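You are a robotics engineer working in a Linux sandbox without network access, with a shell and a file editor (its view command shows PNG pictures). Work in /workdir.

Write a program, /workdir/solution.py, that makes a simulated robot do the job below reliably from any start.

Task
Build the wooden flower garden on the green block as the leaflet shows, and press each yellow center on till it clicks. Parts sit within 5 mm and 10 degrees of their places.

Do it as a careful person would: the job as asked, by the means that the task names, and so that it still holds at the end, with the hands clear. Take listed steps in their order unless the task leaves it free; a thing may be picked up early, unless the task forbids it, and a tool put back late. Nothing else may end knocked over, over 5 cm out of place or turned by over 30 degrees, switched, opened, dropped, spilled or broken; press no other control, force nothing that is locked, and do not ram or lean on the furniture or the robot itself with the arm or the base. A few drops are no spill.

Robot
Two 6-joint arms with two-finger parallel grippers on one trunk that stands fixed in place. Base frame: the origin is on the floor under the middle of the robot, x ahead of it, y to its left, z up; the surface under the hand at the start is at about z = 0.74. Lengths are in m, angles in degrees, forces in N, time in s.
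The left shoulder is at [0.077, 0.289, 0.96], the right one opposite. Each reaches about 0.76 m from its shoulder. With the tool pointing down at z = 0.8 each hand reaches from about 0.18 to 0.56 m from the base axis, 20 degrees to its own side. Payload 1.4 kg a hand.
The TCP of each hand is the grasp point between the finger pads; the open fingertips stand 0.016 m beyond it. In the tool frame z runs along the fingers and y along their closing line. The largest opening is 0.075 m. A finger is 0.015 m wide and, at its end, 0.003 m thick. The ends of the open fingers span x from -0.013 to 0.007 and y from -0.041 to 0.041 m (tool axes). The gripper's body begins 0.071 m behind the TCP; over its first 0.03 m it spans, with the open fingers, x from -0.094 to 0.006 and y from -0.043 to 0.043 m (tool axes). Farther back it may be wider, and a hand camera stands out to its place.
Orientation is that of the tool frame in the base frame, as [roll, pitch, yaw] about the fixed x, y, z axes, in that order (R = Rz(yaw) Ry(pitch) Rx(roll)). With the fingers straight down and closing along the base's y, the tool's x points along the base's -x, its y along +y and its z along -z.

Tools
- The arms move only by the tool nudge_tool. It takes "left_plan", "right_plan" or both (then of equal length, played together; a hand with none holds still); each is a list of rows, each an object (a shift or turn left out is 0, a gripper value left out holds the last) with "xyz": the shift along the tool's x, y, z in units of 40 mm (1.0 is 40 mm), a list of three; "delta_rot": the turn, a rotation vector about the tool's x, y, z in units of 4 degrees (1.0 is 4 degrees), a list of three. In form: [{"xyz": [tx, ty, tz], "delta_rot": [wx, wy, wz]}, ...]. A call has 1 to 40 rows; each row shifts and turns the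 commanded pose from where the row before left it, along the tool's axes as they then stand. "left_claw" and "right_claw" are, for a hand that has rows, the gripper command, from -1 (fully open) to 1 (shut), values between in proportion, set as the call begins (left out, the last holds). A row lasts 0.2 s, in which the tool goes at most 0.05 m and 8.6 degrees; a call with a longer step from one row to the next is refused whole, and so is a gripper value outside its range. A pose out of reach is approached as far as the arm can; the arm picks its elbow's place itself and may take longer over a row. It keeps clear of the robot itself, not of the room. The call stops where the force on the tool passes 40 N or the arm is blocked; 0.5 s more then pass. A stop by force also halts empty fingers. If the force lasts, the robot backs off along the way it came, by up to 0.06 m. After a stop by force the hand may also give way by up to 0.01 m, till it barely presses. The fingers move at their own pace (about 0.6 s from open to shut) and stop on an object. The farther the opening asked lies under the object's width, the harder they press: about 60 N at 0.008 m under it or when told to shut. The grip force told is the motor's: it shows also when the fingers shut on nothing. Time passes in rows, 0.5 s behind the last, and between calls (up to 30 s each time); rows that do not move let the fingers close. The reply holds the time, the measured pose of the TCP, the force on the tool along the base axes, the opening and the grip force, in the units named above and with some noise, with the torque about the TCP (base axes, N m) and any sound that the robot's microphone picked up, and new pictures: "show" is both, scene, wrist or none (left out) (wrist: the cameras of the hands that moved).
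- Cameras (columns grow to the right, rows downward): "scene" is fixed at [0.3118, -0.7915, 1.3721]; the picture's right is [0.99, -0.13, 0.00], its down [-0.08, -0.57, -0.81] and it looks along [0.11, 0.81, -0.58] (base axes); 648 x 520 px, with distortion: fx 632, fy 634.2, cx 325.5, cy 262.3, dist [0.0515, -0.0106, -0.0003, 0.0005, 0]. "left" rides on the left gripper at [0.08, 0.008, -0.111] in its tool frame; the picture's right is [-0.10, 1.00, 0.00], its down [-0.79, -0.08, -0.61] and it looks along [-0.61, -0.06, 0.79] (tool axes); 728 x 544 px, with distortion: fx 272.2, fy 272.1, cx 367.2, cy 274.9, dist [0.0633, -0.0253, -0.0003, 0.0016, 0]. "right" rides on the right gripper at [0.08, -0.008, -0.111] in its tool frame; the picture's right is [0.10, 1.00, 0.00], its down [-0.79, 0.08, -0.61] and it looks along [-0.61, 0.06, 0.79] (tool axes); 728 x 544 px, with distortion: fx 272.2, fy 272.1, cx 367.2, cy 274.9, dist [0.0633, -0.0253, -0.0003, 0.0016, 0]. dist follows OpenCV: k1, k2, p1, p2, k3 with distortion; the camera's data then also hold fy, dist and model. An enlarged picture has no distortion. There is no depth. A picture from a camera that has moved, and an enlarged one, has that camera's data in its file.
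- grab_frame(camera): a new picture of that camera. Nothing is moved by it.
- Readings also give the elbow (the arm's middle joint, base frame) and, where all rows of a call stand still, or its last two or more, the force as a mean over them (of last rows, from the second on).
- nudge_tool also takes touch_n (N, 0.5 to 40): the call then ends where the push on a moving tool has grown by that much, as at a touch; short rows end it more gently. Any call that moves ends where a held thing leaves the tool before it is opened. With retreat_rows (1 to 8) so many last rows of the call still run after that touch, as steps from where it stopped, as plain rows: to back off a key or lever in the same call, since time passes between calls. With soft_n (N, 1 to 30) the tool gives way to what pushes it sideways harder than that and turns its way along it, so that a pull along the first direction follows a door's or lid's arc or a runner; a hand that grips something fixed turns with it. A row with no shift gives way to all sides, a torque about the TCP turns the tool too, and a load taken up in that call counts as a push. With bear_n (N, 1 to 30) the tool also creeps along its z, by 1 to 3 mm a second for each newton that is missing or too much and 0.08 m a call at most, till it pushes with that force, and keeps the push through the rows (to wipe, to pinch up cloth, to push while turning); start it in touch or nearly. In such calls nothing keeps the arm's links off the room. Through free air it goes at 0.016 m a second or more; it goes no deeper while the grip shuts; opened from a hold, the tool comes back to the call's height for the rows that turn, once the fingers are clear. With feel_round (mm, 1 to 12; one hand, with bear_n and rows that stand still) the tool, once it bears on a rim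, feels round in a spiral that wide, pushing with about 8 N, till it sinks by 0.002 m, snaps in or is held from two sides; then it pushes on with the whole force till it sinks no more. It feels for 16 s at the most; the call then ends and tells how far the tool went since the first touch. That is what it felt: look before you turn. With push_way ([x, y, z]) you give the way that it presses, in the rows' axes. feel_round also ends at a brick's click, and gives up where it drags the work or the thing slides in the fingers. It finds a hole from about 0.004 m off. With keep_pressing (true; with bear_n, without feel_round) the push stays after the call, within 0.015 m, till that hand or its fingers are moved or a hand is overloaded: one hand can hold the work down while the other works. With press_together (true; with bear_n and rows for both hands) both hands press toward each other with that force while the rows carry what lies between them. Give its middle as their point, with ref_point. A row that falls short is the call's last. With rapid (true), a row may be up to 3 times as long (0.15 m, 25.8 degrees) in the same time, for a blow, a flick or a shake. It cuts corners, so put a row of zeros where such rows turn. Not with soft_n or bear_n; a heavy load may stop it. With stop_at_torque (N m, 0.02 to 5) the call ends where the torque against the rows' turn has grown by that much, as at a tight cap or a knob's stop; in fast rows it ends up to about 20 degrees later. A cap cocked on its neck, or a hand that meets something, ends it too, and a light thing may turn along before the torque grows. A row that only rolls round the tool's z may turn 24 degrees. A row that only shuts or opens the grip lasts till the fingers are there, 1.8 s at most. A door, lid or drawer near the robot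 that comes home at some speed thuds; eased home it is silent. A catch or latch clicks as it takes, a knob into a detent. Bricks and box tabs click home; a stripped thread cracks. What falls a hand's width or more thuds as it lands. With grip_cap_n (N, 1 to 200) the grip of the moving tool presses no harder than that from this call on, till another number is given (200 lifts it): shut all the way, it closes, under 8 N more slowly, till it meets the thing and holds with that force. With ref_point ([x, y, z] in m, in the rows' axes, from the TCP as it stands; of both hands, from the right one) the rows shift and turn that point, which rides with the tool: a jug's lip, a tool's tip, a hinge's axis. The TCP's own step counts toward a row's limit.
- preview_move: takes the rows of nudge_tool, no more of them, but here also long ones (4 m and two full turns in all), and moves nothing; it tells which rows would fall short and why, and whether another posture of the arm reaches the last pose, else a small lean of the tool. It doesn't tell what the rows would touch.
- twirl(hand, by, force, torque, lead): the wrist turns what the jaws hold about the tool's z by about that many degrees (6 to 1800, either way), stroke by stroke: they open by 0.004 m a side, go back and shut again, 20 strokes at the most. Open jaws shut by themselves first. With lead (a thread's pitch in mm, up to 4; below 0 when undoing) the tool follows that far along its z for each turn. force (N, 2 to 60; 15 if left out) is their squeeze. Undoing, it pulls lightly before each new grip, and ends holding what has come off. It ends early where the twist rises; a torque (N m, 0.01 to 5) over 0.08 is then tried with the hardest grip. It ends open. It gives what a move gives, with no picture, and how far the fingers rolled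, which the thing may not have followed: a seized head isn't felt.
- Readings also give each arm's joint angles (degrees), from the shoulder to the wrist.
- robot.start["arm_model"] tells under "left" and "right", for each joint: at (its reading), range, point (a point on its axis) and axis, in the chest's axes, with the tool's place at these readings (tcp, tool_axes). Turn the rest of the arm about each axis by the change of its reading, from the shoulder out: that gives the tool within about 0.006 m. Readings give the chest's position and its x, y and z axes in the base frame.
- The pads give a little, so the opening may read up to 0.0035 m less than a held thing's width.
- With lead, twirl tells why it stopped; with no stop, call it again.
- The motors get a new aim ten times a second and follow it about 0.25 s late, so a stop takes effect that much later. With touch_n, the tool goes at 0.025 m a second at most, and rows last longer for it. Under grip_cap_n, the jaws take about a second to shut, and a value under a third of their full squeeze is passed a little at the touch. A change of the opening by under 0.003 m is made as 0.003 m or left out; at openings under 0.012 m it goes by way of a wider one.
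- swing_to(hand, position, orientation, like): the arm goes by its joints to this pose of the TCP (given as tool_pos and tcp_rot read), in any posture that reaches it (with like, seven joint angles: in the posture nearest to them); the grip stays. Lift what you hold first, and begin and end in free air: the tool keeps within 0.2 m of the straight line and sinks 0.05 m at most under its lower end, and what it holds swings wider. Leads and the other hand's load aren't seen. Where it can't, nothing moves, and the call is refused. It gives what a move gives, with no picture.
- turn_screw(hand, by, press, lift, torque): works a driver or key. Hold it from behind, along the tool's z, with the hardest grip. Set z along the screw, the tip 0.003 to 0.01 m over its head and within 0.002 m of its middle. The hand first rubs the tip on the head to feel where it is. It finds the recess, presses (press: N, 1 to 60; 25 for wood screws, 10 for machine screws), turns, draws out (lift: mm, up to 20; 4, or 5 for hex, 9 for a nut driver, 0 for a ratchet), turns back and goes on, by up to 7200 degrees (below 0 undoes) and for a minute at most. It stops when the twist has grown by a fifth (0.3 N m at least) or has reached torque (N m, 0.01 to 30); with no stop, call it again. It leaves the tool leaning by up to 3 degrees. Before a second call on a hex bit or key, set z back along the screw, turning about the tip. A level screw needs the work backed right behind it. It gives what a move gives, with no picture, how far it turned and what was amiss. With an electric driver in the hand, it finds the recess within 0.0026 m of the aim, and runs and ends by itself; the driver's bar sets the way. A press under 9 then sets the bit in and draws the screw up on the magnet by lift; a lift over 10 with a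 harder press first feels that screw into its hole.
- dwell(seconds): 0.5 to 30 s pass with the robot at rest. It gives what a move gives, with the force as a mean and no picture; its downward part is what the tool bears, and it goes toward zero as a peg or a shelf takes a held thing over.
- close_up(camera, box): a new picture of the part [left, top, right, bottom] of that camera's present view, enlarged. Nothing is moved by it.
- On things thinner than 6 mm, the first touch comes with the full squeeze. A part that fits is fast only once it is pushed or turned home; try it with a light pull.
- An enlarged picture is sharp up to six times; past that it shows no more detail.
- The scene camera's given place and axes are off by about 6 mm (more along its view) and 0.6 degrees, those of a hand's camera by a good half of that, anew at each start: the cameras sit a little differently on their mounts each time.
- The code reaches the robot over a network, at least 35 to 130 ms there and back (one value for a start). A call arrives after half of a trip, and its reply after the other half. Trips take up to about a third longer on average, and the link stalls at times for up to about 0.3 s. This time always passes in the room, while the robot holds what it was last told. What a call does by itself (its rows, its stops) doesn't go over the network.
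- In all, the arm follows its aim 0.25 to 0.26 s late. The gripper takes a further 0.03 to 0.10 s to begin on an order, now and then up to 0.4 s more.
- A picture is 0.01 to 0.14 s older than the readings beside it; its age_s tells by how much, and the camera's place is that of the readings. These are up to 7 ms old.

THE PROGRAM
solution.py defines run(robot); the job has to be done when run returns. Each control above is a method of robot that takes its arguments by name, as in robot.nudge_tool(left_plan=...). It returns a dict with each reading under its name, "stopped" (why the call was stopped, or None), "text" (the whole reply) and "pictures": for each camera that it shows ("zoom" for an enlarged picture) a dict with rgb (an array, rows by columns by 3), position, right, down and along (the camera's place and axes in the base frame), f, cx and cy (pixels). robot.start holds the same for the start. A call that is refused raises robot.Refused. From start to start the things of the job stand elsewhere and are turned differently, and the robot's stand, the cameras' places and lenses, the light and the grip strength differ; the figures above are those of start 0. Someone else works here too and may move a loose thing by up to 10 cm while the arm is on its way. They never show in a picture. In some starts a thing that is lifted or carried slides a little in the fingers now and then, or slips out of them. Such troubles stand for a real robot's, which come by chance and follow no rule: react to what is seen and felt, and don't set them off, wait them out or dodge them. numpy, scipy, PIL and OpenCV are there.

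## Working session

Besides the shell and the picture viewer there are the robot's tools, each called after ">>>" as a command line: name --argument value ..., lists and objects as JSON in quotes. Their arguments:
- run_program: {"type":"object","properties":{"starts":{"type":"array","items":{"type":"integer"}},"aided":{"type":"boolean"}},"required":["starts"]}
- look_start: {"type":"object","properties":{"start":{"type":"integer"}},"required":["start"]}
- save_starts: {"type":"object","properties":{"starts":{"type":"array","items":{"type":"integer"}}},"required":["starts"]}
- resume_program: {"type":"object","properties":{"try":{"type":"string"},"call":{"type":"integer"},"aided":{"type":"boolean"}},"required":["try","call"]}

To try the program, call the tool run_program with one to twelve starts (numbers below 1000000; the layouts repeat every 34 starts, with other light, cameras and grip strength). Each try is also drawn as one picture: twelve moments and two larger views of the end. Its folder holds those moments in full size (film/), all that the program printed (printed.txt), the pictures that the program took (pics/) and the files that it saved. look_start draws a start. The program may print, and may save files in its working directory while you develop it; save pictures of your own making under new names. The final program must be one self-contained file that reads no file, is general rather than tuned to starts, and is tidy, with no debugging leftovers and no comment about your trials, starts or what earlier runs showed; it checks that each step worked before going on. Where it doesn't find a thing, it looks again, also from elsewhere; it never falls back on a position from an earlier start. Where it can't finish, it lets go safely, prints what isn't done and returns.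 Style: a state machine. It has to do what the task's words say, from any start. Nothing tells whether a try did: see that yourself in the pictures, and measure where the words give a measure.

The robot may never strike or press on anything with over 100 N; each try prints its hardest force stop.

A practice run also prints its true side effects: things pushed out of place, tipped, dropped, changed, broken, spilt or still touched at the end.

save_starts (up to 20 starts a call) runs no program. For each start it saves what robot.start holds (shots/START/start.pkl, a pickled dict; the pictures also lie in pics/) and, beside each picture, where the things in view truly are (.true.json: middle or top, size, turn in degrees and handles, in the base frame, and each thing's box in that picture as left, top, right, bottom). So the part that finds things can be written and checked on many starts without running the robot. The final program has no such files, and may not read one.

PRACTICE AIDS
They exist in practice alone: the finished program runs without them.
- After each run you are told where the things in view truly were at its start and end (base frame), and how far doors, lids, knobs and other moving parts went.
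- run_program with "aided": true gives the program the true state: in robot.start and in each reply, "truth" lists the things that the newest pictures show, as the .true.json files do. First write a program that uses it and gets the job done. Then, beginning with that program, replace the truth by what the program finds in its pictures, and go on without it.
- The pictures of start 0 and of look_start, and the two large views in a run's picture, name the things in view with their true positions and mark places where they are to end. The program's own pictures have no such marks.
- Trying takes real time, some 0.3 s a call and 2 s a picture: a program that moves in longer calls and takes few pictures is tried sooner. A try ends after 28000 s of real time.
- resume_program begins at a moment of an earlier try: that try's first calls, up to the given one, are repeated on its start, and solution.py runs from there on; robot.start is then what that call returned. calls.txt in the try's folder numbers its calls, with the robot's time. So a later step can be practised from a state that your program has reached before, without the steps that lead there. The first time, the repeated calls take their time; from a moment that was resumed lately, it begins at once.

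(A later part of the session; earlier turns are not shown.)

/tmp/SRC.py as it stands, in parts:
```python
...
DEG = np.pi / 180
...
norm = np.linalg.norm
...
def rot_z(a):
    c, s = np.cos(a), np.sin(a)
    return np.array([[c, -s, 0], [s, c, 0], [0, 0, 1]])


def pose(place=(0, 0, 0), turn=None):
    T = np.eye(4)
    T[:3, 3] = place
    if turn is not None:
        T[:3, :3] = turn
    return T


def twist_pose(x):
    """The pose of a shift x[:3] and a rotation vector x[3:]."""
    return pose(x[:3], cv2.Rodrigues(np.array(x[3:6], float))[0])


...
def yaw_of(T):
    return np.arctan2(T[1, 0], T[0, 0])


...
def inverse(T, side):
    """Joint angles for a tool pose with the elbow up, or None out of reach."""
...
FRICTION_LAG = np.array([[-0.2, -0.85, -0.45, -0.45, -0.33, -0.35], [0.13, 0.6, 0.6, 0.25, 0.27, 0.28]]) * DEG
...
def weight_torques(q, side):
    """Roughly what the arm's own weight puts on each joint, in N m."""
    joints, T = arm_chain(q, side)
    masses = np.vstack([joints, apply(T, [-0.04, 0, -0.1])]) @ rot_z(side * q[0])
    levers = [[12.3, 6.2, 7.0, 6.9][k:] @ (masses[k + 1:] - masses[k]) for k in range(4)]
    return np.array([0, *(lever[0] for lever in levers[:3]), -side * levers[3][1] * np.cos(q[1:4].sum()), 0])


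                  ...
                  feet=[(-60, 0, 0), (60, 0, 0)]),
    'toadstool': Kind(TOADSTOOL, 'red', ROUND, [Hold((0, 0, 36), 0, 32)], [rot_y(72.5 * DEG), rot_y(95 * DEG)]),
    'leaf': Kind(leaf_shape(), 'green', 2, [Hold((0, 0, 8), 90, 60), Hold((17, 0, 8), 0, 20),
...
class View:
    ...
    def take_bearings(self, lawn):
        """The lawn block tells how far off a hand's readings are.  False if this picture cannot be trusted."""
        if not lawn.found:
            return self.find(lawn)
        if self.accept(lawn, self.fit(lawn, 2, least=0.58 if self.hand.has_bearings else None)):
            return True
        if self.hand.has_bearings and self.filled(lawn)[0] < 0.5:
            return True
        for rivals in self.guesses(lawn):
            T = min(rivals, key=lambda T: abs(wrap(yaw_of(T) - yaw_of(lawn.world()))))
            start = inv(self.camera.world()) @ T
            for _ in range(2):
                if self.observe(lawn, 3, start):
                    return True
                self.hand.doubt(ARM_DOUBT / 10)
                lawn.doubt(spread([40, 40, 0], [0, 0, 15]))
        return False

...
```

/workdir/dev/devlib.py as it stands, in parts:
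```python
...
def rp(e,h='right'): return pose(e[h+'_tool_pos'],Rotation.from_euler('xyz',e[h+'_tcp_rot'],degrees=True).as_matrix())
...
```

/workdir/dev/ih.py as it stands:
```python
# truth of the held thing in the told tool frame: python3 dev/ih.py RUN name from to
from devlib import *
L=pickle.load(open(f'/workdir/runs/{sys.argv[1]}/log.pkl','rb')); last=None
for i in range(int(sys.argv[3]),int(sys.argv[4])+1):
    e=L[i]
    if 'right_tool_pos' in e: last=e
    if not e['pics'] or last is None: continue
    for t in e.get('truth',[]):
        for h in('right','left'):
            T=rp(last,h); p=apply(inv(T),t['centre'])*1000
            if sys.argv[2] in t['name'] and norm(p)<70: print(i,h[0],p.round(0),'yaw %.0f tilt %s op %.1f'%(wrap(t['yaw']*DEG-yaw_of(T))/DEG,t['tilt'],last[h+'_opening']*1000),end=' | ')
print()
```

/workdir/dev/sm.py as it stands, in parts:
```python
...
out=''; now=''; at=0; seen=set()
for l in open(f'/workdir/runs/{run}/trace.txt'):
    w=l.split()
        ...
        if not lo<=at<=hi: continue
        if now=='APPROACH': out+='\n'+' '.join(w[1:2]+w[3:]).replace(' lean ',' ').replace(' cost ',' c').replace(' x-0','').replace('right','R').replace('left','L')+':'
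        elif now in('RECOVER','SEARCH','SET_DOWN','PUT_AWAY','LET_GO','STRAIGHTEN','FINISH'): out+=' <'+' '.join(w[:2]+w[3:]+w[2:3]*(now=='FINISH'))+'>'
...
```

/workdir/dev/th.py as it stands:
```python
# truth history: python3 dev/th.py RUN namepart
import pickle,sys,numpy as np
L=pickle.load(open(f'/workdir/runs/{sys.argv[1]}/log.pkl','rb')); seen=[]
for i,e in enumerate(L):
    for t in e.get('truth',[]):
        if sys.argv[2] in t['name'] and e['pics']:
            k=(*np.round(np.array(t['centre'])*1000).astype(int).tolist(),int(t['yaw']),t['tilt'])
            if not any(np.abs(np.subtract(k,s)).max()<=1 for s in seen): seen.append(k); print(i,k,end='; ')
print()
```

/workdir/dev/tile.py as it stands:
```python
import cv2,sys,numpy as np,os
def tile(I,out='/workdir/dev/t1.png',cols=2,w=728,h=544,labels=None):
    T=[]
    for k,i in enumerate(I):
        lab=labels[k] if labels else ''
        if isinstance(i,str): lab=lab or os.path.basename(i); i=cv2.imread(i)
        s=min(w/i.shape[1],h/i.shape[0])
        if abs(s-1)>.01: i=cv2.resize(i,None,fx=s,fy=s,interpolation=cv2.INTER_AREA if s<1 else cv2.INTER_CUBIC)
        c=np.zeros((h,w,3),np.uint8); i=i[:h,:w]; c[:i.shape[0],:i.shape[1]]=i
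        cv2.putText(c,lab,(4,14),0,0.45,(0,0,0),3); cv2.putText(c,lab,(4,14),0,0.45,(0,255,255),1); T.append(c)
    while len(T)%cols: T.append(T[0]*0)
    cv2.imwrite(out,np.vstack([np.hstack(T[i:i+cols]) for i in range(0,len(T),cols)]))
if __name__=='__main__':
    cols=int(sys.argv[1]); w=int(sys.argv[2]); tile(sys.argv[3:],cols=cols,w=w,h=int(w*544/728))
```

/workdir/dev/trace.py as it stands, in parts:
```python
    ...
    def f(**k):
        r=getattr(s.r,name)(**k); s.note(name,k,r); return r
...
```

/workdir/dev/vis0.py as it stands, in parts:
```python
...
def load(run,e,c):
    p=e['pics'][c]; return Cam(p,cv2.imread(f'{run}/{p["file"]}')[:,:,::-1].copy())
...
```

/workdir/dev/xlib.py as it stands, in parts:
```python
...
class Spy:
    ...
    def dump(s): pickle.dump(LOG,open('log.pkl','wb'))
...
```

```bash
cd /workdir && export OMP_NUM_THREADS=1 && cat > dev/lagd.py <<'E'
from devlib import *
DATA={}
for run in sorted(glob.glob('runs/022_*')+glob.glob('runs/019_*')):
    L=pickle.load(open(run+'/log.pkl','rb'))
    for h,side in(('right',1),('left',-1)):
        aim=rp(L[0],h); q=inverse(aim,side); out=[]; last=np.zeros(6)
        for i,e in enumerate(L[1:],1):
            if e['call']=='swing_to' and e['kw']['hand']==h: aim=pose(e['kw']['position'],Rotation.from_euler('xyz',e['kw']['orientation'],degrees=True).as_matrix())
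            if e['call']!='nudge_tool' or h+'_plan' not in e['kw']: continue
            cs=[inverse(aim,side)]
            for r in e['kw'][h+'_plan']:
                aim=aim@twist_pose(np.r_[np.array(r['xyz'])*.04,np.array(r['delta_rot'])*4*DEG]); cs.append(inverse(aim,side))
            qn=inverse(rp(e,h),side)
            if e['stopped'] or 'out of reach' in e['text']: aim=rp(e,h); q=qn; continue
            if any(c is None for c in cs) or qn is None or q is None: q=qn; continue
            cs=np.array(cs); d=np.diff(cs,axis=0); s=np.zeros(6); run_=np.zeros(6)
            for row in d:
                mv=np.abs(row)>1e-5; same=np.sign(row)==s
                run_=np.where(mv,np.where(same,run_+np.abs(row),np.abs(row)),run_); s=np.where(mv,np.sign(row),s)
            out.append(dict(i=i,s=s,run=run_/DEG,lag=(cs[-1]-qn)/DEG,moved=(qn-q)/DEG,q=qn,F=norm(e[h+'_ft_force']),rows=len(d),speed=np.abs(d[-2] if len(d)>1 else d[-1])/DEG,held=e[h+'_finger_force']>10)); q=qn
        DATA[run,h]=out
pickle.dump(DATA,open('dev/lagd.pkl','wb'))
E
python3 dev/lagd.py; cat > dev/lagf.py <<'E'
from devlib import *
DATA=pickle.load(open('dev/lagd.pkl','rb'))
def ok(d): return (d['moved']*d['s']>.3)&(d['F']<2.6)&(d['run']>.5)
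def cur(seq,g=.7,clip=.7):
    lag=FRICTION_LAG/DEG+0; E=[]
    for d in seq:
        k=(d['s']>0).astype(int); r=d['lag']-lag[k,range(6)]; m=ok(d)
        E.append(np.where(m,r,np.nan)); lag[k,range(6)]+=g*m*np.clip(r,-.5,.5); lag=np.clip(lag,FRICTION_LAG/DEG-clip,FRICTION_LAG/DEG+clip)
    return np.array(E)
def kf(seq,R=.15,qo=.04,qh=.01,q0=.02,pw=1):
    x=np.c_[(FRICTION_LAG/DEG).mean(0),np.diff(FRICTION_LAG/DEG,axis=0)[0]/2]; P=np.tile(np.diag([.4,.12])**2,(6,1,1)); E=[]
    for d in seq:
        t=np.abs(d['moved']).max()**pw
        P=P+np.diag([qo**2*t+q0**2,qh**2*t])
        Hm=np.c_[np.ones(6),d['s']]; r=d['lag']-(Hm*x).sum(1); m=ok(d); E.append(np.where(m,r,np.nan))
        PH=np.einsum('ijk,ik->ij',P,Hm); S=(PH*Hm).sum(1)+R**2; K=PH/S[:,None]*m[:,None]
        x=x+K*np.clip(r,-2.5*S**.5,2.5*S**.5)[:,None]; P=P-K[:,:,None]*PH[:,None,:]
    return np.array(E)
def score(f,**k):
    E=np.vstack([f(s,**k) for s in DATA.values() if len(s)>20]); sm=np.concatenate([[np.abs(d['moved']).max()<5 and d['held'] for d in s] for s in DATA.values() if len(s)>20])
    return np.sqrt(np.nanmean(E[sm]**2,0)).round(3),np.nanmedian(np.abs(E[sm]),0).round(3),np.sqrt(np.nanmean(E[~sm]**2,0))
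np.set_printoptions(precision=3)
if __name__=='__main__':
  print('cur',*score(cur))
  for g in(.3,.5,.7): print('cur',g,*score(cur,g=g,clip=3))
  for qo in(.02,.04,.07):
    for qh in(.005,.02):
        print(qo,qh,*score(kf,qo=qo,qh=qh))
E
python3 dev/lagf.py
```

```text
cur [ 0.155  0.226  0.373  0.292  0.176  0.192] [ 0.102  0.143  0.220  0.193  0.117  0.128] [ 0.241  0.377  0.454  0.359  0.232  0.270]
cur 0.3 [ 0.145  0.205  0.281  0.253  0.161  0.173] [ 0.094  0.134  0.172  0.165  0.109  0.113] [ 0.226  0.358  0.422  0.330  0.213  0.250]
cur 0.5 [ 0.149  0.212  0.289  0.263  0.167  0.180] [ 0.097  0.137  0.177  0.170  0.112  0.119] [ 0.233  0.365  0.432  0.338  0.221  0.259]
cur 0.7 [ 0.156  0.223  0.301  0.275  0.176  0.191] [ 0.102  0.143  0.184  0.178  0.117  0.127] [ 0.242  0.377  0.445  0.351  0.232  0.270]
0.02 0.005 [ 0.143  0.206  0.279  0.254  0.163  0.172] [ 0.097  0.132  0.170  0.164  0.111  0.117] [ 0.248  0.378  0.428  0.338  0.240  0.275]
0.02 0.02 [ 0.152  0.215  0.295  0.267  0.171  0.182] [ 0.100  0.139  0.178  0.171  0.114  0.121] [ 0.252  0.382  0.453  0.353  0.244  0.289]
0.04 0.005 [ 0.146  0.212  0.284  0.259  0.167  0.175] [ 0.098  0.133  0.171  0.168  0.114  0.117] [ 0.264  0.401  0.447  0.353  0.255  0.292]
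0.04 0.02 [ 0.152  0.224  0.299  0.269  0.173  0.182] [ 0.099  0.139  0.179  0.175  0.117  0.121] [ 0.261  0.402  0.459  0.360  0.253  0.298]
0.07 0.005 [ 0.149  0.219  0.292  0.265  0.171  0.179] [ 0.100  0.137  0.175  0.167  0.118  0.118] [ 0.278  0.419  0.467  0.368  0.268  0.308]
0.07 0.02 [ 0.154  0.234  0.305  0.275  0.178  0.184] [ 0.102  0.141  0.182  0.175  0.118  0.122] [ 0.271  0.420  0.474  0.371  0.264  0.309]
```

```bash
cd /workdir && export OMP_NUM_THREADS=1 && cat > dev/lagg.py <<'E'
from lagf import *
from lagf import DATA,ok
res={}
for (run,h),seq in DATA.items():
    if len(seq)<150: continue
    side=1 if h=='right' else -1
    tg=np.array([weight_torques(d['q'],side) for d in seq]); line=run[5:]+' '
    for j in range(6):
        m=np.array([ok(d)[j] for d in seq]); S=np.array([d['s'][j] for d in seq])[m]; y=np.array([d['lag'][j] for d in seq])[m]
        sp=np.array([d['speed'][j] for d in seq])[m]; rn=np.array([d['run'][j] for d in seq])[m]; t=tg[m,j]; one=np.ones(len(y)); qq=np.array([d['q'] for d in seq])[m]
        hd=np.array([d['held'] for d in seq])[m]*1.
        for name,F in dict(base=[one,S],grav=[one,S,t],load=[one,S,t,S*abs(t)],speed=[one,S,t,S*np.minimum(sp,3)],run=[one,S,t,S*np.exp(-rn/2)],both=[one,S,t,S*np.minimum(sp,3),S*np.exp(-rn/2),S*abs(t)],post=[one,S,t,S*np.minimum(sp,3),*qq.T]).items():
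            A=np.array(F).T; c=np.linalg.lstsq(A,y,rcond=None)[0]; res.setdefault(name,[[] for _ in range(6)])[j].append((np.sqrt(np.sum((y-A@c)**2)/(len(y)-len(c))),*c))
for n,v in res.items(): print(n,np.array([np.mean([r[0] for r in x]) for x in v]))
for j in range(6):
    a=np.array(res['both'][j]); print(j,'mean',a.mean(0)[1:],'sd',a.std(0)[1:])
E
python3 dev/lagg.py
```

```text
base [ 0.179  0.270  0.338  0.295  0.181  0.201]
grav [ 0.180  0.259  0.328  0.291  0.178  0.202]
load [ 0.180  0.224  0.326  0.292  0.178  0.202]
speed [ 0.179  0.257  0.327  0.289  0.175  0.198]
run [ 0.177  0.258  0.328  0.291  0.177  0.201]
both [ 0.177  0.223  0.324  0.289  0.175  0.198]
post [ 0.164  0.231  0.302  0.269  0.164  0.186]
0 mean [-0.052  0.168 -0.000  0.023  0.151  0.000] sd [ 0.158  0.061  0.000  0.029  0.094  0.000]
1 mean [ 0.036  0.110 -0.013  0.025 -0.009  0.074] sd [ 0.231  0.270  0.031  0.037  0.129  0.026]
2 mean [-0.015  0.358 -0.040  0.041  0.039  0.023] sd [ 1.417  1.121  0.307  0.043  0.332  0.213]
3 mean [ 0.046  0.343  0.018  0.029 -0.055  0.028] sd [ 0.204  0.132  0.306  0.084  0.165  0.192]
4 mean [ 0.015  0.352 -0.411  0.078 -0.055  0.164] sd [ 0.092  0.052  0.759  0.040  0.099  0.409]
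5 mean [ 0.022  0.327 -0.000  0.044  0.039  0.000] sd [ 0.157  0.069  0.000  0.042  0.113  0.000]
```

```bash
cd /workdir && export OMP_NUM_THREADS=1 && cat > dev/lagh.py <<'E'
from lagf import *
from lagf import DATA,ok
W=np.r_[np.arange(1,40,.5),np.arange(40,400,2)]
for j in (0,1,2,3):
  PW=0;n=0;CC=[];AC=[];XS=[]
  for (run,h),seq in DATA.items():
    if len(seq)<150: continue
    side=1 if h=='right' else -1
    tg=np.array([weight_torques(d['q'],side) for d in seq]); m=np.array([ok(d)[j] for d in seq])
    SS=np.array([d['s'] for d in seq])[m]; S=SS[:,j]; y=np.array([d['lag'][j] for d in seq])[m]; t=tg[m,j]; q=np.array([d['q'][j] for d in seq])[m]
    A=np.c_[np.ones(len(y)),S,t,S*abs(t)]; r=y-A@np.linalg.lstsq(A,y,rcond=None)[0]
    PW=PW+np.array([[abs((r*g)@np.exp(1j*w*q))**2/len(r)/r.var() for w in W] for g in (1,S)]); n+=1
    AC.append([np.corrcoef(r[k:],r[:-k])[0,1] for k in(1,2,3,4,8,16,32)])
    XS.append([np.corrcoef(r,SS[:,k])[0,1] if k!=j else 0 for k in range(6)])
  PW/=n
  print(j,'ac',np.mean(AC,0),'xs',np.mean(XS,0))
  for p in PW: k=np.argsort(-p)[:4]; print('   peaks',W[k],p[k])
E
python3 dev/lagh.py
```

```text
0 ac [ 0.364  0.354  0.227  0.267  0.225  0.167  0.099] xs [ 0.000  0.071  0.075 -0.074  0.112  0.074]
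   peaks [ 9.000  8.500  9.500  8.000] [ 9.004  8.932  8.805  8.580]
   peaks [ 258.000  188.000  168.000  256.000] [ 4.507  4.128  4.097  4.081]
1 ac [ 0.298  0.219  0.168  0.177  0.161  0.111  0.081] xs [-0.025  0.000  0.009  0.000 -0.021 -0.014]
   peaks [ 6.000  5.500  6.500  5.000] [ 6.391  6.341  6.156  5.946]
   peaks [ 302.000  300.000  304.000  278.000] [ 3.283  3.025  2.995  2.969]
2 ac [ 0.314  0.216  0.154  0.190  0.127  0.098  0.059] xs [-0.003 -0.036  0.000  0.003 -0.021 -0.021]
   peaks [ 19.000  18.500  19.500  18.000] [ 4.299  4.281  4.259  4.184]
   peaks [ 130.000  182.000  174.000  172.000] [ 3.688  3.588  3.555  3.543]
3 ac [ 0.337  0.234  0.180  0.208  0.152  0.162  0.096] xs [ 0.011  0.026 -0.047  0.000  0.020  0.039]
   peaks [ 156.000    8.500    8.000  158.000] [ 5.221  5.059  5.035  5.017]
   peaks [ 160.000   98.000  100.000   96.000] [ 4.361  4.343  4.328  4.302]
```

```bash
cd /workdir && export OMP_NUM_THREADS=1 && cat > dev/at.py <<'E'
from devlib import *
import re
GATE={'fence':18,'toadstool':18,'stem':18,'leaf':60,'blossom':18,'center':9}
def attempts(pats):
  out=[]
  for run in sorted(sum((glob.glob('runs/'+p+'*') for p in pats),[])):
    L=pickle.load(open(run+'/log.pkl','rb')); yaw=next(t['yaw'] for t in L[0]['truth'] if t['name']=='lawn block')*DEG
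    state=None; prev=None
    for l in open(run+'/trace.txt'):
        if l[0]!=' ':
            state=l.split()[0]
            if state=='APPROACH': w=l.split(); k=w.index('lean'); hand=w[k-1]; name=w[k-2]; lean=int(w[k+1]); full=' '.join(w[3:k-1])
            if state=='ENTER': done=False
            continue
        m=re.match(r'\s+(?:@(\d+) t\d+ |=)off \[(\S+) (\S+) (\S+)\](?: F \[(\S+) (\S+) (\S+)\])?',l)
        if not m or state!='ENTER' or done: continue
        o=np.array(m.groups()[1:4],float); g=GATE[name]
        if m[1] and prev is not None and prev[2]<g+7 and o[2]<prev[2]-.3 and o[2]<g+.8:
            T=rp(L[int(m[1])],hand); Rr=rot_z(yaw-yaw_of(T@pose(turn=np.diag([-1,1,-1.]))))
            okk=o[2]<max(g-5.5+3.2,6)
            out.append(dict(run=run[5:],n=int(m[1]),name=name,full=full,hand=hand,lean=lean,h=Rr@prev-[0,0,g],e=Rr@o-[0,0,g],ok=okk,F=float(m[7]))); done=okk
        prev=o
  return out
if __name__=='__main__':
  A=attempts(sys.argv[1:])
  for nm in GATE:
    a=[x for x in A if x['name']==nm]; print('==',nm,len(a),sum(x['ok'] for x in a))
    s=np.array([[*x['h'],*x['e']] for x in a if x['ok']]); print(' ok mean',s.mean(0),'sd',s.std(0))
    if nm in('blossom','center','leaf'):
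      for x in a:
        if not x['ok'] and not(x['run'].endswith('25') and x['n']>500): print('  X',x['run'],x['n'],x['full'][:3],x['hand'][0],x['lean'],x['h'].round(1),x['e'].round(1),x['F'])
E
python3 dev/at.py 022
```

```text
== fence 7 7
 ok mean [-0.01  0.10  2.84  0.10  0.30 -5.89] sd [ 0.25  0.34  0.83  0.34  0.26  0.39]
== toadstool 10 7
 ok mean [ 0.11 -0.16  2.74 -0.02  0.13 -6.10] sd [ 0.32  0.28  0.23  0.31  0.23  0.71]
== stem 45 21
 ok mean [-0.05  0.12  2.50 -0.25  0.09 -5.22] sd [ 0.44  0.33  0.76  0.39  0.28  0.61]
== leaf 22 21
 ok mean [ 0.06  0.00  2.35 -0.18 -0.01 -5.50] sd [ 0.37  0.31  0.81  0.54  0.50  1.15]
  X 022_start25 262 lea r 8 [-1.70  0.10  1.40] [ 3.40  2.00 -1.60] 6.2
== blossom 29 21
 ok mean [-0.11  0.05  2.11 -0.18 -0.07 -5.97] sd [ 0.30  0.40  0.65  0.47  0.50  0.84]
  X 022_start10 289 red l 41 [-0.00  0.10  2.90] [ 6.10 -0.10 -0.20] 2.3
  X 022_start25 318 pin r 8 [-0.80  0.90  1.60] [ 3.30 -1.40 -0.40] 5.4
  X 022_start3 250 red r 15 [-0.20 -0.20  2.00] [ 7.00 -2.20 -0.30] 4.2
  X 022_start3 285 pur l 29 [-0.40  0.10  2.40] [ 4.20 -0.20  0.20] 0.1
  X 022_start30 300 pur r 29 [ 0.60  0.00  2.50] [ 7.40 -2.60 -0.10] 3.5
  X 022_start30 312 pur r 29 [ 0.60 -0.10  3.30] [ 7.40 -2.00  0.30] 2.6
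  X 022_start8 473 pur l 35 [-0.10 -0.60  2.00] [ 3.40  1.10  0.10] 1.8
  X 022_start8 485 pur l 35 [-0.20 -0.10  5.00] [ 5.10  2.00 -0.20] 2.3
== center 44 18
 ok mean [-0.32  0.02  2.02 -0.23  0.27 -5.67] sd [ 0.69  0.28  1.02  0.75  0.87  0.95]
  X 022_start10 376 cen r 8 [ 0.30 -0.40  4.90] [ 3.10  1.20  0.40] 5.1
  X 022_start25 410 cen r 8 [-0.50  0.40  2.40] [ 4.70 -1.90 -0.50] 5.1
  X 022_start3 344 cen r 15 [-0.00  0.70  2.80] [ 4.30  0.20  0.20] 2.3
  X 022_start3 380 cen r 8 [-0.20 -0.50  4.30] [ 5.40  1.10  0.60] 6.0
  X 022_start30 371 cen l 29 [-0.40 -0.00  3.30] [ 5.90  0.00  0.10] 3.0
  X 022_start30 389 cen l 29 [-0.70 -0.40  1.40] [ 4.50  1.40 -0.40] 3.6
  X 022_start30 405 cen l 29 [ 0.40 -0.10  2.40] [ 6.70  2.10 -0.50] 2.8
  X 022_start4 356 cen l 29 [-0.30 -0.10  1.90] [ 4.10 -0.00  0.00] 0.4
```

```bash
cd /workdir && export OMP_NUM_THREADS=1 && awk '/^SIGHT @290/,/^RELEASE/' runs/022_start30/trace.txt | grep -v "^    @" | cut -c1-120 | head -60; python3 dev/th.py 022_start30 "long stem"; python3 dev/ih.py 022_start30 purple 288 325
```

```text
SIGHT @290 t509
    #290 fit lawn f272 sup 1.00 n33 d[0.0 -0.0 0.1 0.0 -0.0 0.1] s[0.27 0.10 0.29 0.10 0.09 0.10]
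    #290 fit long stem f272 sup 0.83 n25 d[0.1 0.1 -0.0 -1.0 -2.3 0.0] s[0.39 0.23 0.31 0.11 0.19 0.13]
    #290 fit leaf f272 sup 0.79 n23 d[0.1 -0.3 -0.1 0.3 -0.3 1.3] s[0.29 0.20 0.36 0.90 0.67 0.64]
    #291 fit purple blossom f930 sup 0.98 n321 d[0.1 -0.2 0.1 -0.0 -0.3 0.1] s[0.03 0.20 0.12 0.09 0.08 0.10]
    #291 fit purple blossom f930 sup 0.98 n322 d[0.1 -0.3 0.1 -0.0 -0.3 0.0] s[0.03 0.21 0.12 0.09 0.08 0.10]
    #291 fit long stem f930 sup 0.94 n64 d[0.0 -0.1 0.0 -0.2 -0.2 -0.0] s[0.39 0.27 0.30 0.11 0.16 0.13]
    #290 fit purple blossom f272 sup 0.99 n92 d[0.0 0.1 -0.1 -0.0 0.0 0.0] s[0.06 0.22 0.13 0.12 0.12 0.13]
    #290 fit long stem f272 sup 0.88 n29 d[0.0 0.1 -0.1 0.0 0.0 0.0] s[0.38 0.21 0.30 0.10 0.17 0.13]
    #290 fit leaf f272 sup 0.82 n23 d[0.2 -0.2 -0.2 0.3 -0.1 -0.7] s[0.26 0.19 0.34 0.89 0.63 0.60]
LINE_UP @291 t509
    #296 fit lawn f272 sup 1.00 n47 d[-0.4 0.1 0.1 0.0 0.1 0.1] s[0.26 0.09 0.26 0.10 0.08 0.09]
    #297 fit purple blossom f1429 sup 0.97 n492 d[-0.0 -0.1 0.0 0.1 -0.0 -0.0] s[0.03 0.16 0.09 0.07 0.07 0.09]
    #297 fit long stem f1429 sup 0.93 n38 d[0.0 0.0 0.1 -0.0 0.0 -0.0] s[0.38 0.26 0.25 0.11 0.16 0.12]
    #296 fit long stem f272 sup 0.89 n25 d[-0.0 0.1 -0.0 0.0 -0.0 0.0] s[0.37 0.21 0.26 0.11 0.17 0.12]
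    #296 fit leaf f272 sup 0.83 n30 d[-0.0 -0.1 -0.1 0.4 -0.0 0.1] s[0.29 0.18 0.30 0.78 0.50 0.43]
ENTER @297 t516
    =off [0.7 -0.6 20.7] tilt 2.6
BACK_OUT @300 t521
CARRY @301 t522
SIGHT @302 t524
    #302 fit lawn f272 sup 1.00 n32 d[-0.2 0.3 0.1 0.1 0.0 0.0] s[0.28 0.11 0.29 0.10 0.09 0.11]
    #302 fit purple blossom f272 sup 0.99 n94 d[0.0 0.6 -0.3 -0.1 0.0 0.1] s[0.08 0.42 0.24 0.21 0.19 0.25]
    #302 fit purple blossom f272 sup 0.99 n93 d[0.0 0.8 -0.5 -0.0 0.1 0.1] s[0.09 0.51 0.29 0.22 0.22 0.27]
    #302 fit long stem f272 sup 0.88 n23 d[0.1 0.2 -0.0 0.1 -0.1 0.0] s[0.39 0.23 0.32 0.11 0.17 0.13]
    #302 fit leaf f272 sup 0.93 n26 d[0.1 -0.1 -0.1 0.3 -0.4 5.6] s[0.22 0.19 0.36 0.82 0.58 0.48]
    #303 fit purple blossom f859 sup 0.99 n296 d[-0.0 -0.4 0.3 -0.0 -0.0 -0.1] s[0.03 0.20 0.12 0.09 0.08 0.10]
    #303 fit purple blossom f859 sup 0.99 n297 d[-0.0 -0.6 0.4 -0.0 -0.0 -0.1] s[0.04 0.22 0.13 0.09 0.09 0.11]
    #303 fit long stem f859 sup 0.90 n46 d[-0.0 -0.1 -0.0 -0.0 -0.1 -0.0] s[0.43 0.32 0.33 0.12 0.17 0.13]
    #302 fit purple blossom f272 sup 0.99 n94 d[0.0 0.1 -0.1 -0.0 0.0 0.0] s[0.06 0.21 0.13 0.12 0.11 0.13]
    #302 fit long stem f272 sup 0.87 n26 d[0.0 0.1 -0.0 -0.0 -0.0 0.0] s[0.40 0.24 0.33 0.11 0.18 0.13]
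    #302 fit leaf f272 sup 0.93 n25 d[0.0 0.0 -0.1 0.2 -0.2 -0.0] s[0.22 0.19 0.36 0.81 0.56 0.47]
LINE_UP @303 t524
    #308 fit lawn f272 sup 0.98 n46 d[-0.4 -0.3 0.1 -0.0 0.0 0.1] s[0.27 0.10 0.26 0.10 0.08 0.10]
    #309 fit purple blossom f1443 sup 0.98 n497 d[-0.0 -0.3 0.2 0.0 0.0 0.0] s[0.03 0.16 0.09 0.07 0.06 0.08]
    #309 fit long stem f1443 sup 0.92 n36 d[0.0 0.1 0.1 -0.0 -0.0 -0.0] s[0.38 0.26 0.25 0.11 0.16 0.13]
    #308 fit long stem f272 sup 0.90 n26 d[0.0 0.1 -0.0 0.0 -0.0 0.0] s[0.36 0.20 0.26 0.11 0.17 0.13]
    #308 fit leaf f272 sup 0.85 n29 d[0.1 -0.1 -0.1 0.1 0.3 0.1] s[0.26 0.19 0.30 0.71 0.45 0.38]
ENTER @309 t531
    =off [1.2 -0.5 20.0] tilt 0.1
BACK_OUT @312 t536
CARRY @313 t538
SIGHT @314 t539
    #314 fit lawn f272 sup 1.00 n33 d[-0.2 -0.4 0.1 -0.0 0.0 0.1] s[0.26 0.12 0.28 0.10 0.08 0.11]
    #314 fit purple blossom f272 sup 0.99 n95 d[0.0 0.6 -0.4 -0.1 0.0 0.1] s[0.08 0.42 0.24 0.21 0.19 0.25]
    #314 fit purple blossom f272 sup 0.99 n95 d[-0.0 1.0 -0.6 -0.0 0.0 0.1] s[0.09 0.52 0.30 0.22 0.23 0.27]
    #314 fit long stem f272 sup 0.86 n36 d[0.2 0.2 0.0 -1.9 -2.3 -0.0] s[0.35 0.26 0.30 0.13 0.17 0.13]
    #314 fit leaf f272 sup 0.81 n35 d[0.3 -0.4 -0.0 0.5 0.5 0.1] s[0.23 0.23 0.34 0.77 0.64 0.59]
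    #315 fit purple blossom f943 sup 0.98 n335 d[-0.0 -0.4 0.3 0.0 -0.0 -0.1] s[0.03 0.19 0.11 0.08 0.08 0.10]
    #315 fit purple blossom f943 sup 0.98 n334 d[-0.0 -0.6 0.4 0.0 -0.0 -0.1] s[0.03 0.21 0.12 0.08 0.08 0.10]
    #315 fit long stem f943 sup 0.96 n73 d[0.1 -0.0 0.0 -0.2 -0.2 -0.0] s[0.38 0.30 0.31 0.14 0.18 0.13]
    #314 fit purple blossom f272 sup 0.99 n95 d[0.0 0.1 -0.1 -0.0 0.0 0.0] s[0.06 0.20 0.12 0.11 0.11 0.13]
    #314 fit long stem f272 sup 0.87 n39 d[0.0 0.0 -0.1 0.0 0.1 0.0] s[0.36 0.27 0.31 0.14 0.18 0.13]
    #314 fit leaf f272 sup 0.81 n35 d[0.3 -0.4 -0.2 0.5 0.2 0.1] s[0.22 0.21 0.34 0.75 0.64 0.55]
LINE_UP @315 t539
    #318 fit lawn f272 sup 1.00 n47 d[-0.2 -0.2 0.0 -0.0 0.0 0.1] s[0.25 0.09 0.25 0.10 0.08 0.09]
    #319 fit purple blossom f1442 sup 0.98 n495 d[-0.0 -0.2 0.1 -0.0 -0.0 0.0] s[0.03 0.16 0.09 0.07 0.06 0.09]
    #319 fit long stem f1442 sup 0.90 n35 d[-0.1 -0.1 0.1 0.1 -0.0 0.0] s[0.36 0.26 0.25 0.12 0.16 0.12]
    #318 fit long stem f272 sup 0.87 n26 d[-0.0 0.1 -0.0 0.0 -0.0 0.0] s[0.35 0.21 0.26 0.12 0.17 0.12]
    #318 fit leaf f272 sup 0.80 n28 d[-0.0 -0.0 -0.1 0.1 -0.1 -0.0] s[0.28 0.21 0.31 0.69 0.53 0.46]
0 (429, -327, 830, -177, 0); 60 (343, -66, 864, -135, 1); 64 (335, -79, 853, -136, 0); 77 (326, -69, 865, -135, 1); 89 (337, -76, 832, -134, 2); 302 (335, -79, 832, -128, 0); 314 (337, -76, 832, -128, 3); 
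290 r [-2.00  0.00 14.00] yaw -28 tilt 3 op 53.3 | 291 r [-1.00 -0.00 14.00] yaw -28 tilt 3 op 53.3 | 296 r [-1.00  1.00 14.00] yaw -28 tilt 3 op 53.3 | 297 r [-1.00  1.00 14.00] yaw -28 tilt 3 op 53.3 | 302 r [-2.00  0.00 14.00] yaw -28 tilt 3 op 53.3 | 303 r [-2.00  0.00 14.00] yaw -28 tilt 3 op 53.3 | 308 r [-1.00 -0.00 14.00] yaw -28 tilt 0 op 53.3 | 309 r [-1.00 -0.00 14.00] yaw -28 tilt 0 op 53.3 | 314 r [-1.00  0.00 15.00] yaw -28 tilt 0 op 53.3 | 315 r [-1.00  0.00 15.00] yaw -28 tilt 0 op 53.3 | 318 r [-0.00 -1.00 14.00] yaw -27 tilt 3 op 53.3 | 319 r [-0.00 -1.00 14.00] yaw -27 tilt 3 op 53.3 | 
```

```bash
cd /workdir && export OMP_NUM_THREADS=1 && rm -f dev/t1.png && cat dev/fv.py | head -30; python3 dev/fv.py -w 640 "022_start30:290:long stem" "022_start30:291:long stem" "022_start30:297:long stem" "022_start30:303:long stem" "022_start30:309:long stem" "022_start30:319:long stem"
```

```text
# python3 dev/fv.py [-w WIDTH] RUN:N[:name] ...  redo logged fits with the current code and draw them
from devlib import *
_L={}
def log(run):
    if run not in _L: _L[run]=pickle.load(open(f'/workdir/runs/{run}/log.pkl','rb'))
    return _L[run]
def scr(f): return [(KINDS[n].shape if isinstance(n,str) else finger_shape(n,True),T) for n,T in f['screens']]
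def refit(run,n,f,P=None,**k):
    P=P or pic('/workdir/runs/'+run,log(run)[n]); return Fit(P,KINDS[f['name']].shape,f['guess'],f['prior'],scr(f),**k)
if __name__=='__main__':
    A=sys.argv[1:]; W=480
    if A[0]=='-w': W=int(A[1]); A=A[2:]
    ims=[]
    for a in A:
        run,n,*nm=a.split(':'); n=int(n); e=log(run)[n]; P=pic('/workdir/runs/'+run,e)
        fs=[f for f in e['extra'].get('fits',[]) if not nm or nm[0] in f['name']]; fs=list({f['name']:f for f in fs}.values())
        F=[refit(run,n,f,P,start=f['T'] if np.trace(f['prior'][:3,:3])>4e-4 else None) for f in fs]
        for f,x in zip(fs,F): print(a,f['name'],'sup %.2f n%d'%(x.support,x.count),vec(inv(x.guess)@x.T))
        crop=(0,0,P.width,P.height)
        if nm and fs and P.f<300:
            px=P.project(apply(F[0].T,KINDS[fs[0]['name']].shape.points)); c=(px.max(0)+px.min(0))/2; r=max(np.ptp(px,axis=0).max()*.6,30); c=np.clip(c,[r*4/3,r],[P.width-r*4/3,P.height-r]); crop=(c[0]-r*4/3,c[1]-r,c[0]+r*4/3,c[1]+r)
        k=max(1,round(W/(crop[2]-crop[0])))
        ims.append(cv2.resize(draw(P,fits=F,scale=k,crop=crop),(W,W*3//4),interpolation=cv2.INTER_AREA))
    c=min(len(ims),max(1,1460//W)); ims+=[ims[0]*0]*(-len(ims)%c)
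    cv2.imwrite('/workdir/dev/t1.png',np.vstack([np.hstack(ims[i:i+c]) for i in range(0,len(ims),c)]))
022_start30:290:long stem long stem sup 0.88 n29 [ 0.02  0.06 -0.05  0.03  0.04  0.00]
022_start30:291:long stem long stem sup 0.94 n64 [ 0.04 -0.08  0.04 -0.24 -0.19 -0.01]
022_start30:297:long stem long stem sup 0.93 n38 [ 0.01  0.05  0.08 -0.05  0.01 -0.01]
022_start30:303:long stem long stem sup 0.90 n46 [-0.03 -0.11 -0.03 -0.04 -0.11 -0.00]
022_start30:309:long stem long stem sup 0.92 n36 [ 0.05  0.09  0.11 -0.04 -0.02 -0.00]
022_start30:319:long stem long stem sup 0.90 n35 [-0.09 -0.08  0.08  0.09 -0.03  0.02]
```

View /workdir/dev/t1.png

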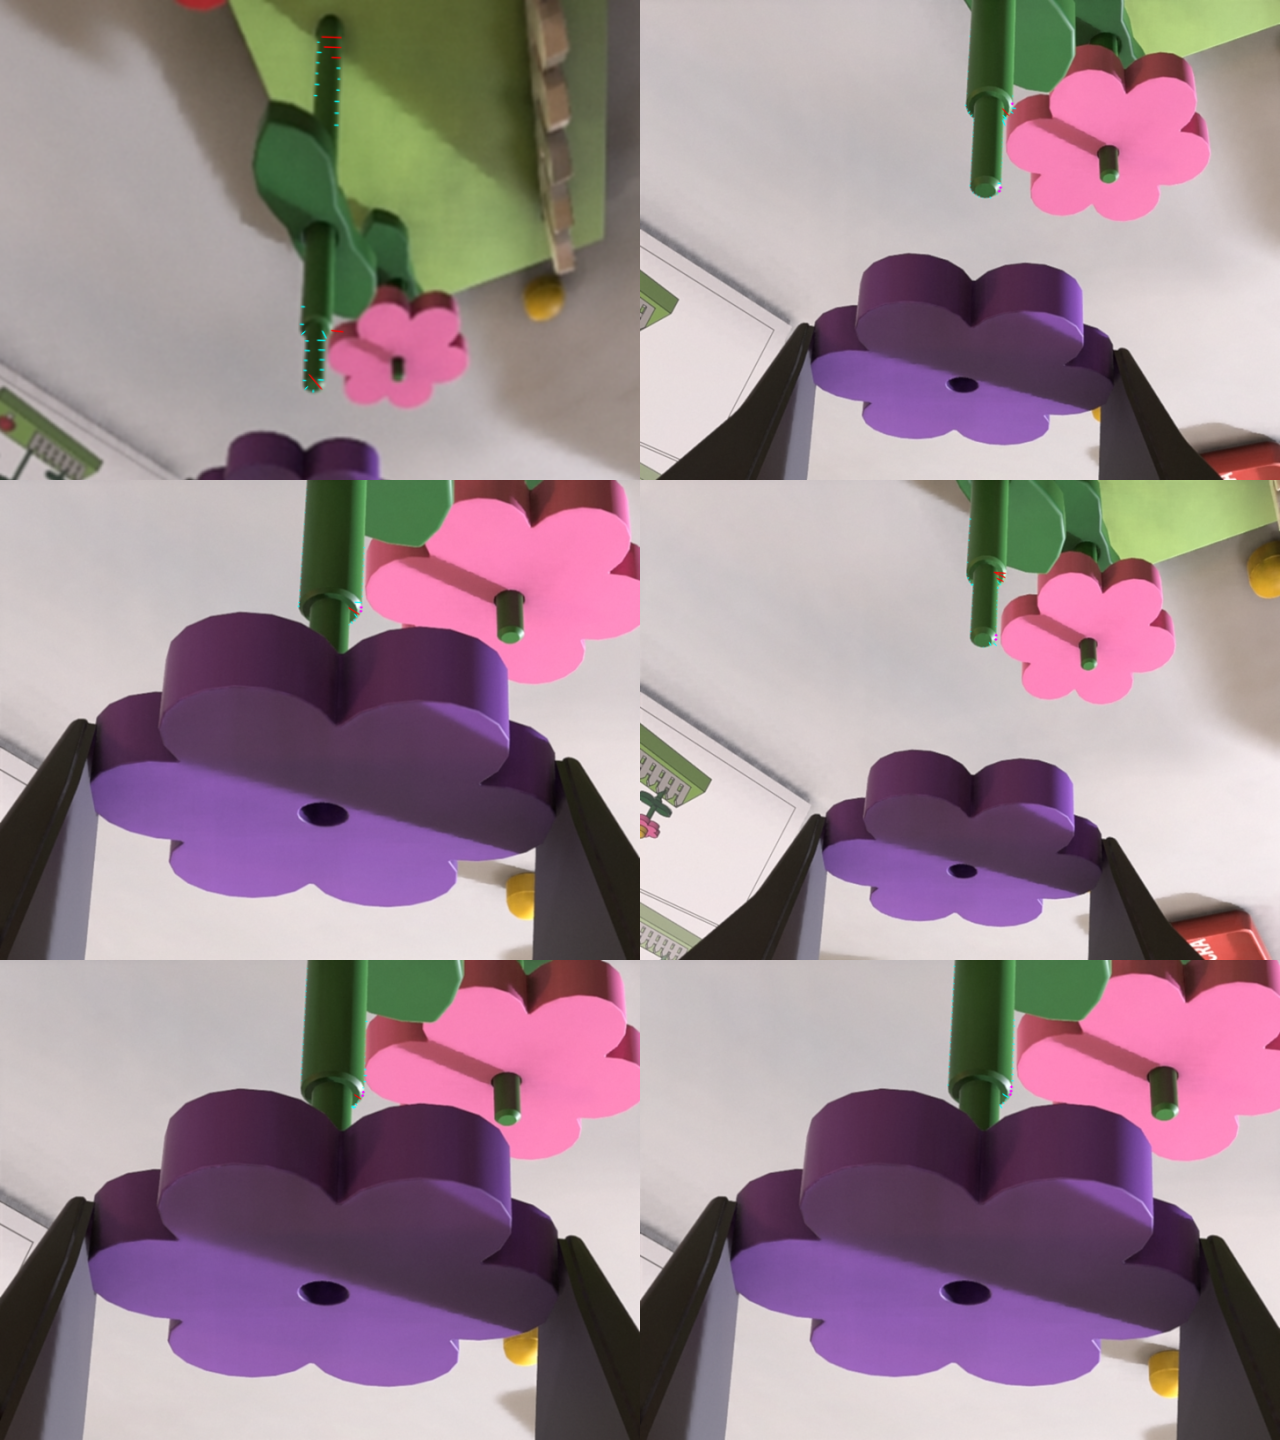

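```bash
cd /workdir && export OMP_NUM_THREADS=1 && rm -f dev/t1.png && python3 dev/fv.py -w 480 "022_start1:21:fence" "022_start1:27:fence" "022_start4:413" "022_start30:437" "022_start8:588" "022_start8:596"; awk '/^APPROACH @412/,/^APPROACH @415/' runs/022_start4/trace.txt | cut -c1-120;  awk '/^APPROACH @566/,/^APPROACH @593/' runs/022_start8/trace.txt | cut -c1-160; python3 dev/th.py 022_start8 center
```

```text
022_start1:21:fence fence sup 0.99 n121 [ 0.48 -0.29  0.64 -0.21 -0.68  0.15]
022_start1:27:fence fence sup 0.98 n119 [ 0.42  0.08 -0.15  0.06 -0.40  0.00]
022_start4:413 lawn sup 1.00 n102 [-0.42  0.25 -0.55  0.03  0.08  0.05]
022_start4:413 center sup 0.00 n0 [-0.00  0.00  0.00  0.00 -0.00 -0.00]
022_start30:437 lawn sup 1.00 n104 [-0.54  0.67 -0.50  0.13  0.14 -0.01]
022_start30:437 center sup 0.00 n0 [ 0.00  0.00 -0.00  0.00 -0.00 -0.00]
022_start8:588 center sup 0.09 n14 [-0.32 -0.77  0.01 -0.00 -0.00  0.15]
022_start8:596 center sup 0.32 n51 [ 1.47 -0.43  0.19 -0.01 -0.03  0.02]
APPROACH @412 t712 center right lean -8 x1 cost 4.9
    #413 fit lawn f272 sup 1.00 n102 d[-0.4 0.3 -0.5 0.0 0.1 0.0] s[0.67 0.26 0.25 0.08 0.11 0.10]
    #413 FAIL center f272 sup 0.00 n0 d[0.0 -0.0 0.0 -0.0 0.0 0.0] s[2.03 2.09 0.50 0.25 0.24 5.31]
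    #413 FAIL center f272 sup 0.00 n0 d[0.0 -0.0 0.0 -0.0 0.0 0.0] s[6.33 6.36 0.58 0.29 0.28 9.60]
    #413 FAIL center f272 sup 0.00 n0 d[0.0 -0.0 0.0 0.0 -0.0 -0.0] s[60.03 60.04 0.85 0.20 0.19 25.00]
    #413 FAIL center f272 sup 0.00 n0 d[-0.0 0.0 0.0 0.0 -0.0 -0.0] s[60.03 60.05 0.93 0.20 0.19 25.00]
CHOOSE @413 t717
     ##PPPPPPPPPPPP.P
SEARCH @413 t717
    #414 fit lawn f272 sup 0.99 n139 d[-0.0 0.0 -0.1 0.0 0.0 -0.1] s[0.14 0.16 0.26 0.09 0.08 0.06]
    #414 fit center f272 sup 0.93 n13 d[1.3 3.0 -0.0 -0.0 0.0 0.9] s[0.18 0.29 0.47 0.18 0.18 10.57]
    #414 fit center f272 sup 0.93 n13 d[1.1 2.9 0.0 -0.0 0.0 2.8] s[0.20 0.28 0.47 0.18 0.18 9.14]
    #415 fit lawn f272 sup 0.89 n116 d[-0.1 -0.7 -0.2 -0.1 -0.0 0.0] s[0.20 0.16 0.26 0.09 0.08 0.07]
    #415 fit center f272 sup 1.00 n14 d[0.0 0.1 0.1 0.0 0.0 -0.3] s[0.15 0.32 0.41 0.18 0.18 6.39]
CHOOSE @415 t722
     ##PPPPPPPPPPPP#P
APPROACH @415 t722 center right lean -8 x1 cost 4.6
APPROACH @566 t959 center left lean 35 x-6 cost 2.9
    #568 FAIL lawn f272 sup 0.00 n0 d[0.0 -0.0 -0.0 -0.0 -0.0 0.0] s[0.71 1.05 0.85 0.16 0.16 0.16]
    #568 fit center f272 sup 0.92 n24 d[0.9 -0.0 0.1 0.0 -0.0 -2.4] s[0.66 0.10 0.51 0.26 0.26 5.16]
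    #569 fit center f1633 sup 0.96 n152 d[-1.2 -0.0 0.2 0.0 0.1 -0.2] s[0.36 0.03 0.28 0.25 0.28 1.45]
GRIP @569 t968
    @570 t969 off [551.6 180.5 801.1] F [0.6 -0.4 1.0] op 37.2 sq 0  
    @571 t970 off [546.0 187.6 801.0] F [-0.3 -0.2 -0.9] op 37.2 sq 0  
    @572 t972 off [548.8 185.3 797.9] F [0.8 0.5 0.3] op 37.2 sq 0  
    @573 t973 off [547.8 185.1 805.7] F [0.6 -1.2 -0.7] op 37.2 sq 0  
    @574 t974 off [547.9 181.6 796.4] F [-0.6 0.6 0.9] op 37.2 sq 0  
    @575 t977 off [546.5 181.8 760.7] F [1.3 -0.2 0.7] op 37.2 sq 0  
    #575 fit center f272 sup 0.86 n25 d[0.4 -0.1 0.3 0.0 -0.1 0.1] s[0.54 0.10 0.23 0.26 0.28 1.44]
    @576 t978 off [546.2 181.8 760.3] F [-0.4 0.1 1.7] op 17.1 sq 58  
    @577 t980 off [-308.0 93.8 -125.2] F [0.8 -0.3 -2.0] op 16.7 sq 58  
CARRY @577 t980
    @578 t984 off [-241.0 91.6 -22.8] F [0.1 0.2 -1.1] op 0.0 sq 42 STOP heard: thud stopped in row 7 (left hand): the held thing left the tool; the commanded p
RECOVER @578 t984 the center has slipped out of the fingers
    #581 fit lawn f272 sup 1.00 n17 d[-0.4 0.3 -0.2 0.0 0.0 0.0] s[0.31 0.20 0.39 0.11 0.11 0.09]
CHOOSE @581 t986
     ##PPPPPPPPPPPPP.
SEARCH @581 t986
    #584 fit lawn f272 sup 0.99 n104 d[-0.3 0.0 -0.1 0.0 0.0 -0.0] s[0.17 0.21 0.26 0.09 0.08 0.08]
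    #584 fit center f272 sup 0.86 n12 d[6.7 8.8 -0.0 -0.0 -0.0 -6.4] s[0.87 0.85 0.53 0.18 0.18 20.70]
    #584 fit center f272 sup 0.86 n12 d[6.7 8.8 -0.0 -0.0 -0.0 -6.5] s[0.87 0.85 0.53 0.18 0.18 20.58]
    #585 fit lawn f272 sup 0.91 n99 d[0.2 -0.9 -0.5 -0.2 -0.0 -0.1] s[0.20 0.21 0.27 0.10 0.08 0.09]
    #585 fit center f272 sup 0.93 n13 d[-0.5 0.1 0.1 0.0 -0.0 7.2] s[0.62 0.75 0.48 0.18 0.18 18.27]
CHOOSE @585 t995
     ##PPPPPPPPPPPPP#
APPROACH @585 t995 center left lean 35 x-6 cost 2.9
    #587 fit lawn f272 sup 1.00 n13 d[0.2 -0.3 -0.0 -0.0 -0.0 -0.0] s[0.38 0.33 0.33 0.12 0.13 0.14]
    #587 FAIL center f272 sup 0.15 n4 d[0.1 -1.0 0.1 0.0 -0.0 -0.6] s[1.41 1.28 0.56 0.24 0.25 18.22]
    #587 FAIL center f272 sup 0.50 n13 d[3.7 -3.6 0.1 0.0 -0.0 -1.3] s[1.08 0.63 0.64 0.28 0.29 19.23]
    #588 FAIL center f1646 sup 0.26 n42 d[0.9 -2.1 0.1 0.0 -0.0 0.4] s[0.98 0.54 0.61 0.28 0.29 14.77]
RECOVER @588 t1002 the center cannot be made out
    #590 fit lawn f272 sup 1.00 n21 d[0.1 -0.2 -0.2 -0.0 -0.0 -0.0] s[0.35 0.32 0.31 0.12 0.12 0.14]
    #590 FAIL center f272 sup 0.48 n11 d[8.6 -2.7 0.0 -0.0 -0.0 0.4] s[1.87 1.14 0.50 0.19 0.20 23.71]
CHOOSE @590 t1004
     ##PPPPPPPPPPPPP.
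SEARCH @590 t1004
    #592 fit lawn f272 sup 0.98 n105 d[-0.5 0.1 -0.0 0.0 0.1 -0.1] s[0.17 0.21 0.26 0.09 0.08 0.08]
    #592 fit center f272 sup 0.86 n12 d[5.9 8.2 -0.0 -0.0 -0.0 0.4] s[0.83 0.84 0.53 0.18 0.18 20.35]
    #592 fit center f272 sup 0.86 n12 d[6.0 8.2 -0.0 -0.0 -0.0 -3.6] s[1.01 0.88 0.53 0.18 0.18 23.04]
    #593 fit lawn f272 sup 0.91 n100 d[0.6 -0.8 -0.6 -0.2 -0.0 -0.1] s[0.19 0.21 0.27 0.10 0.08 0.09]
    #593 fit center f272 sup 0.86 n12 d[-0.0 0.4 0.1 0.0 -0.0 1.7] s[0.74 0.74 0.48 0.18 0.18 19.59]
CHOOSE @593 t1012
     ##PPPPPPPPPPPPP#
APPROACH @593 t1012 center left lean 35 x-6 cost 3.3
0 (316, 68, 748, -123, 0); 0 (355, 233, 748, 34, 0); 0 (559, 182, 748, -174, 0); 512 (419, -28, 882, -112, 0); 518 (433, -36, 860, -112, 1); 536 (433, -36, 851, -112, 0); 544 (415, -185, 904, -8, 0); 550 (414, -185, 890, -8, 2); 565 (414, -184, 881, -8, 0); 578 (511, 197, 749, -20, 88); 
```

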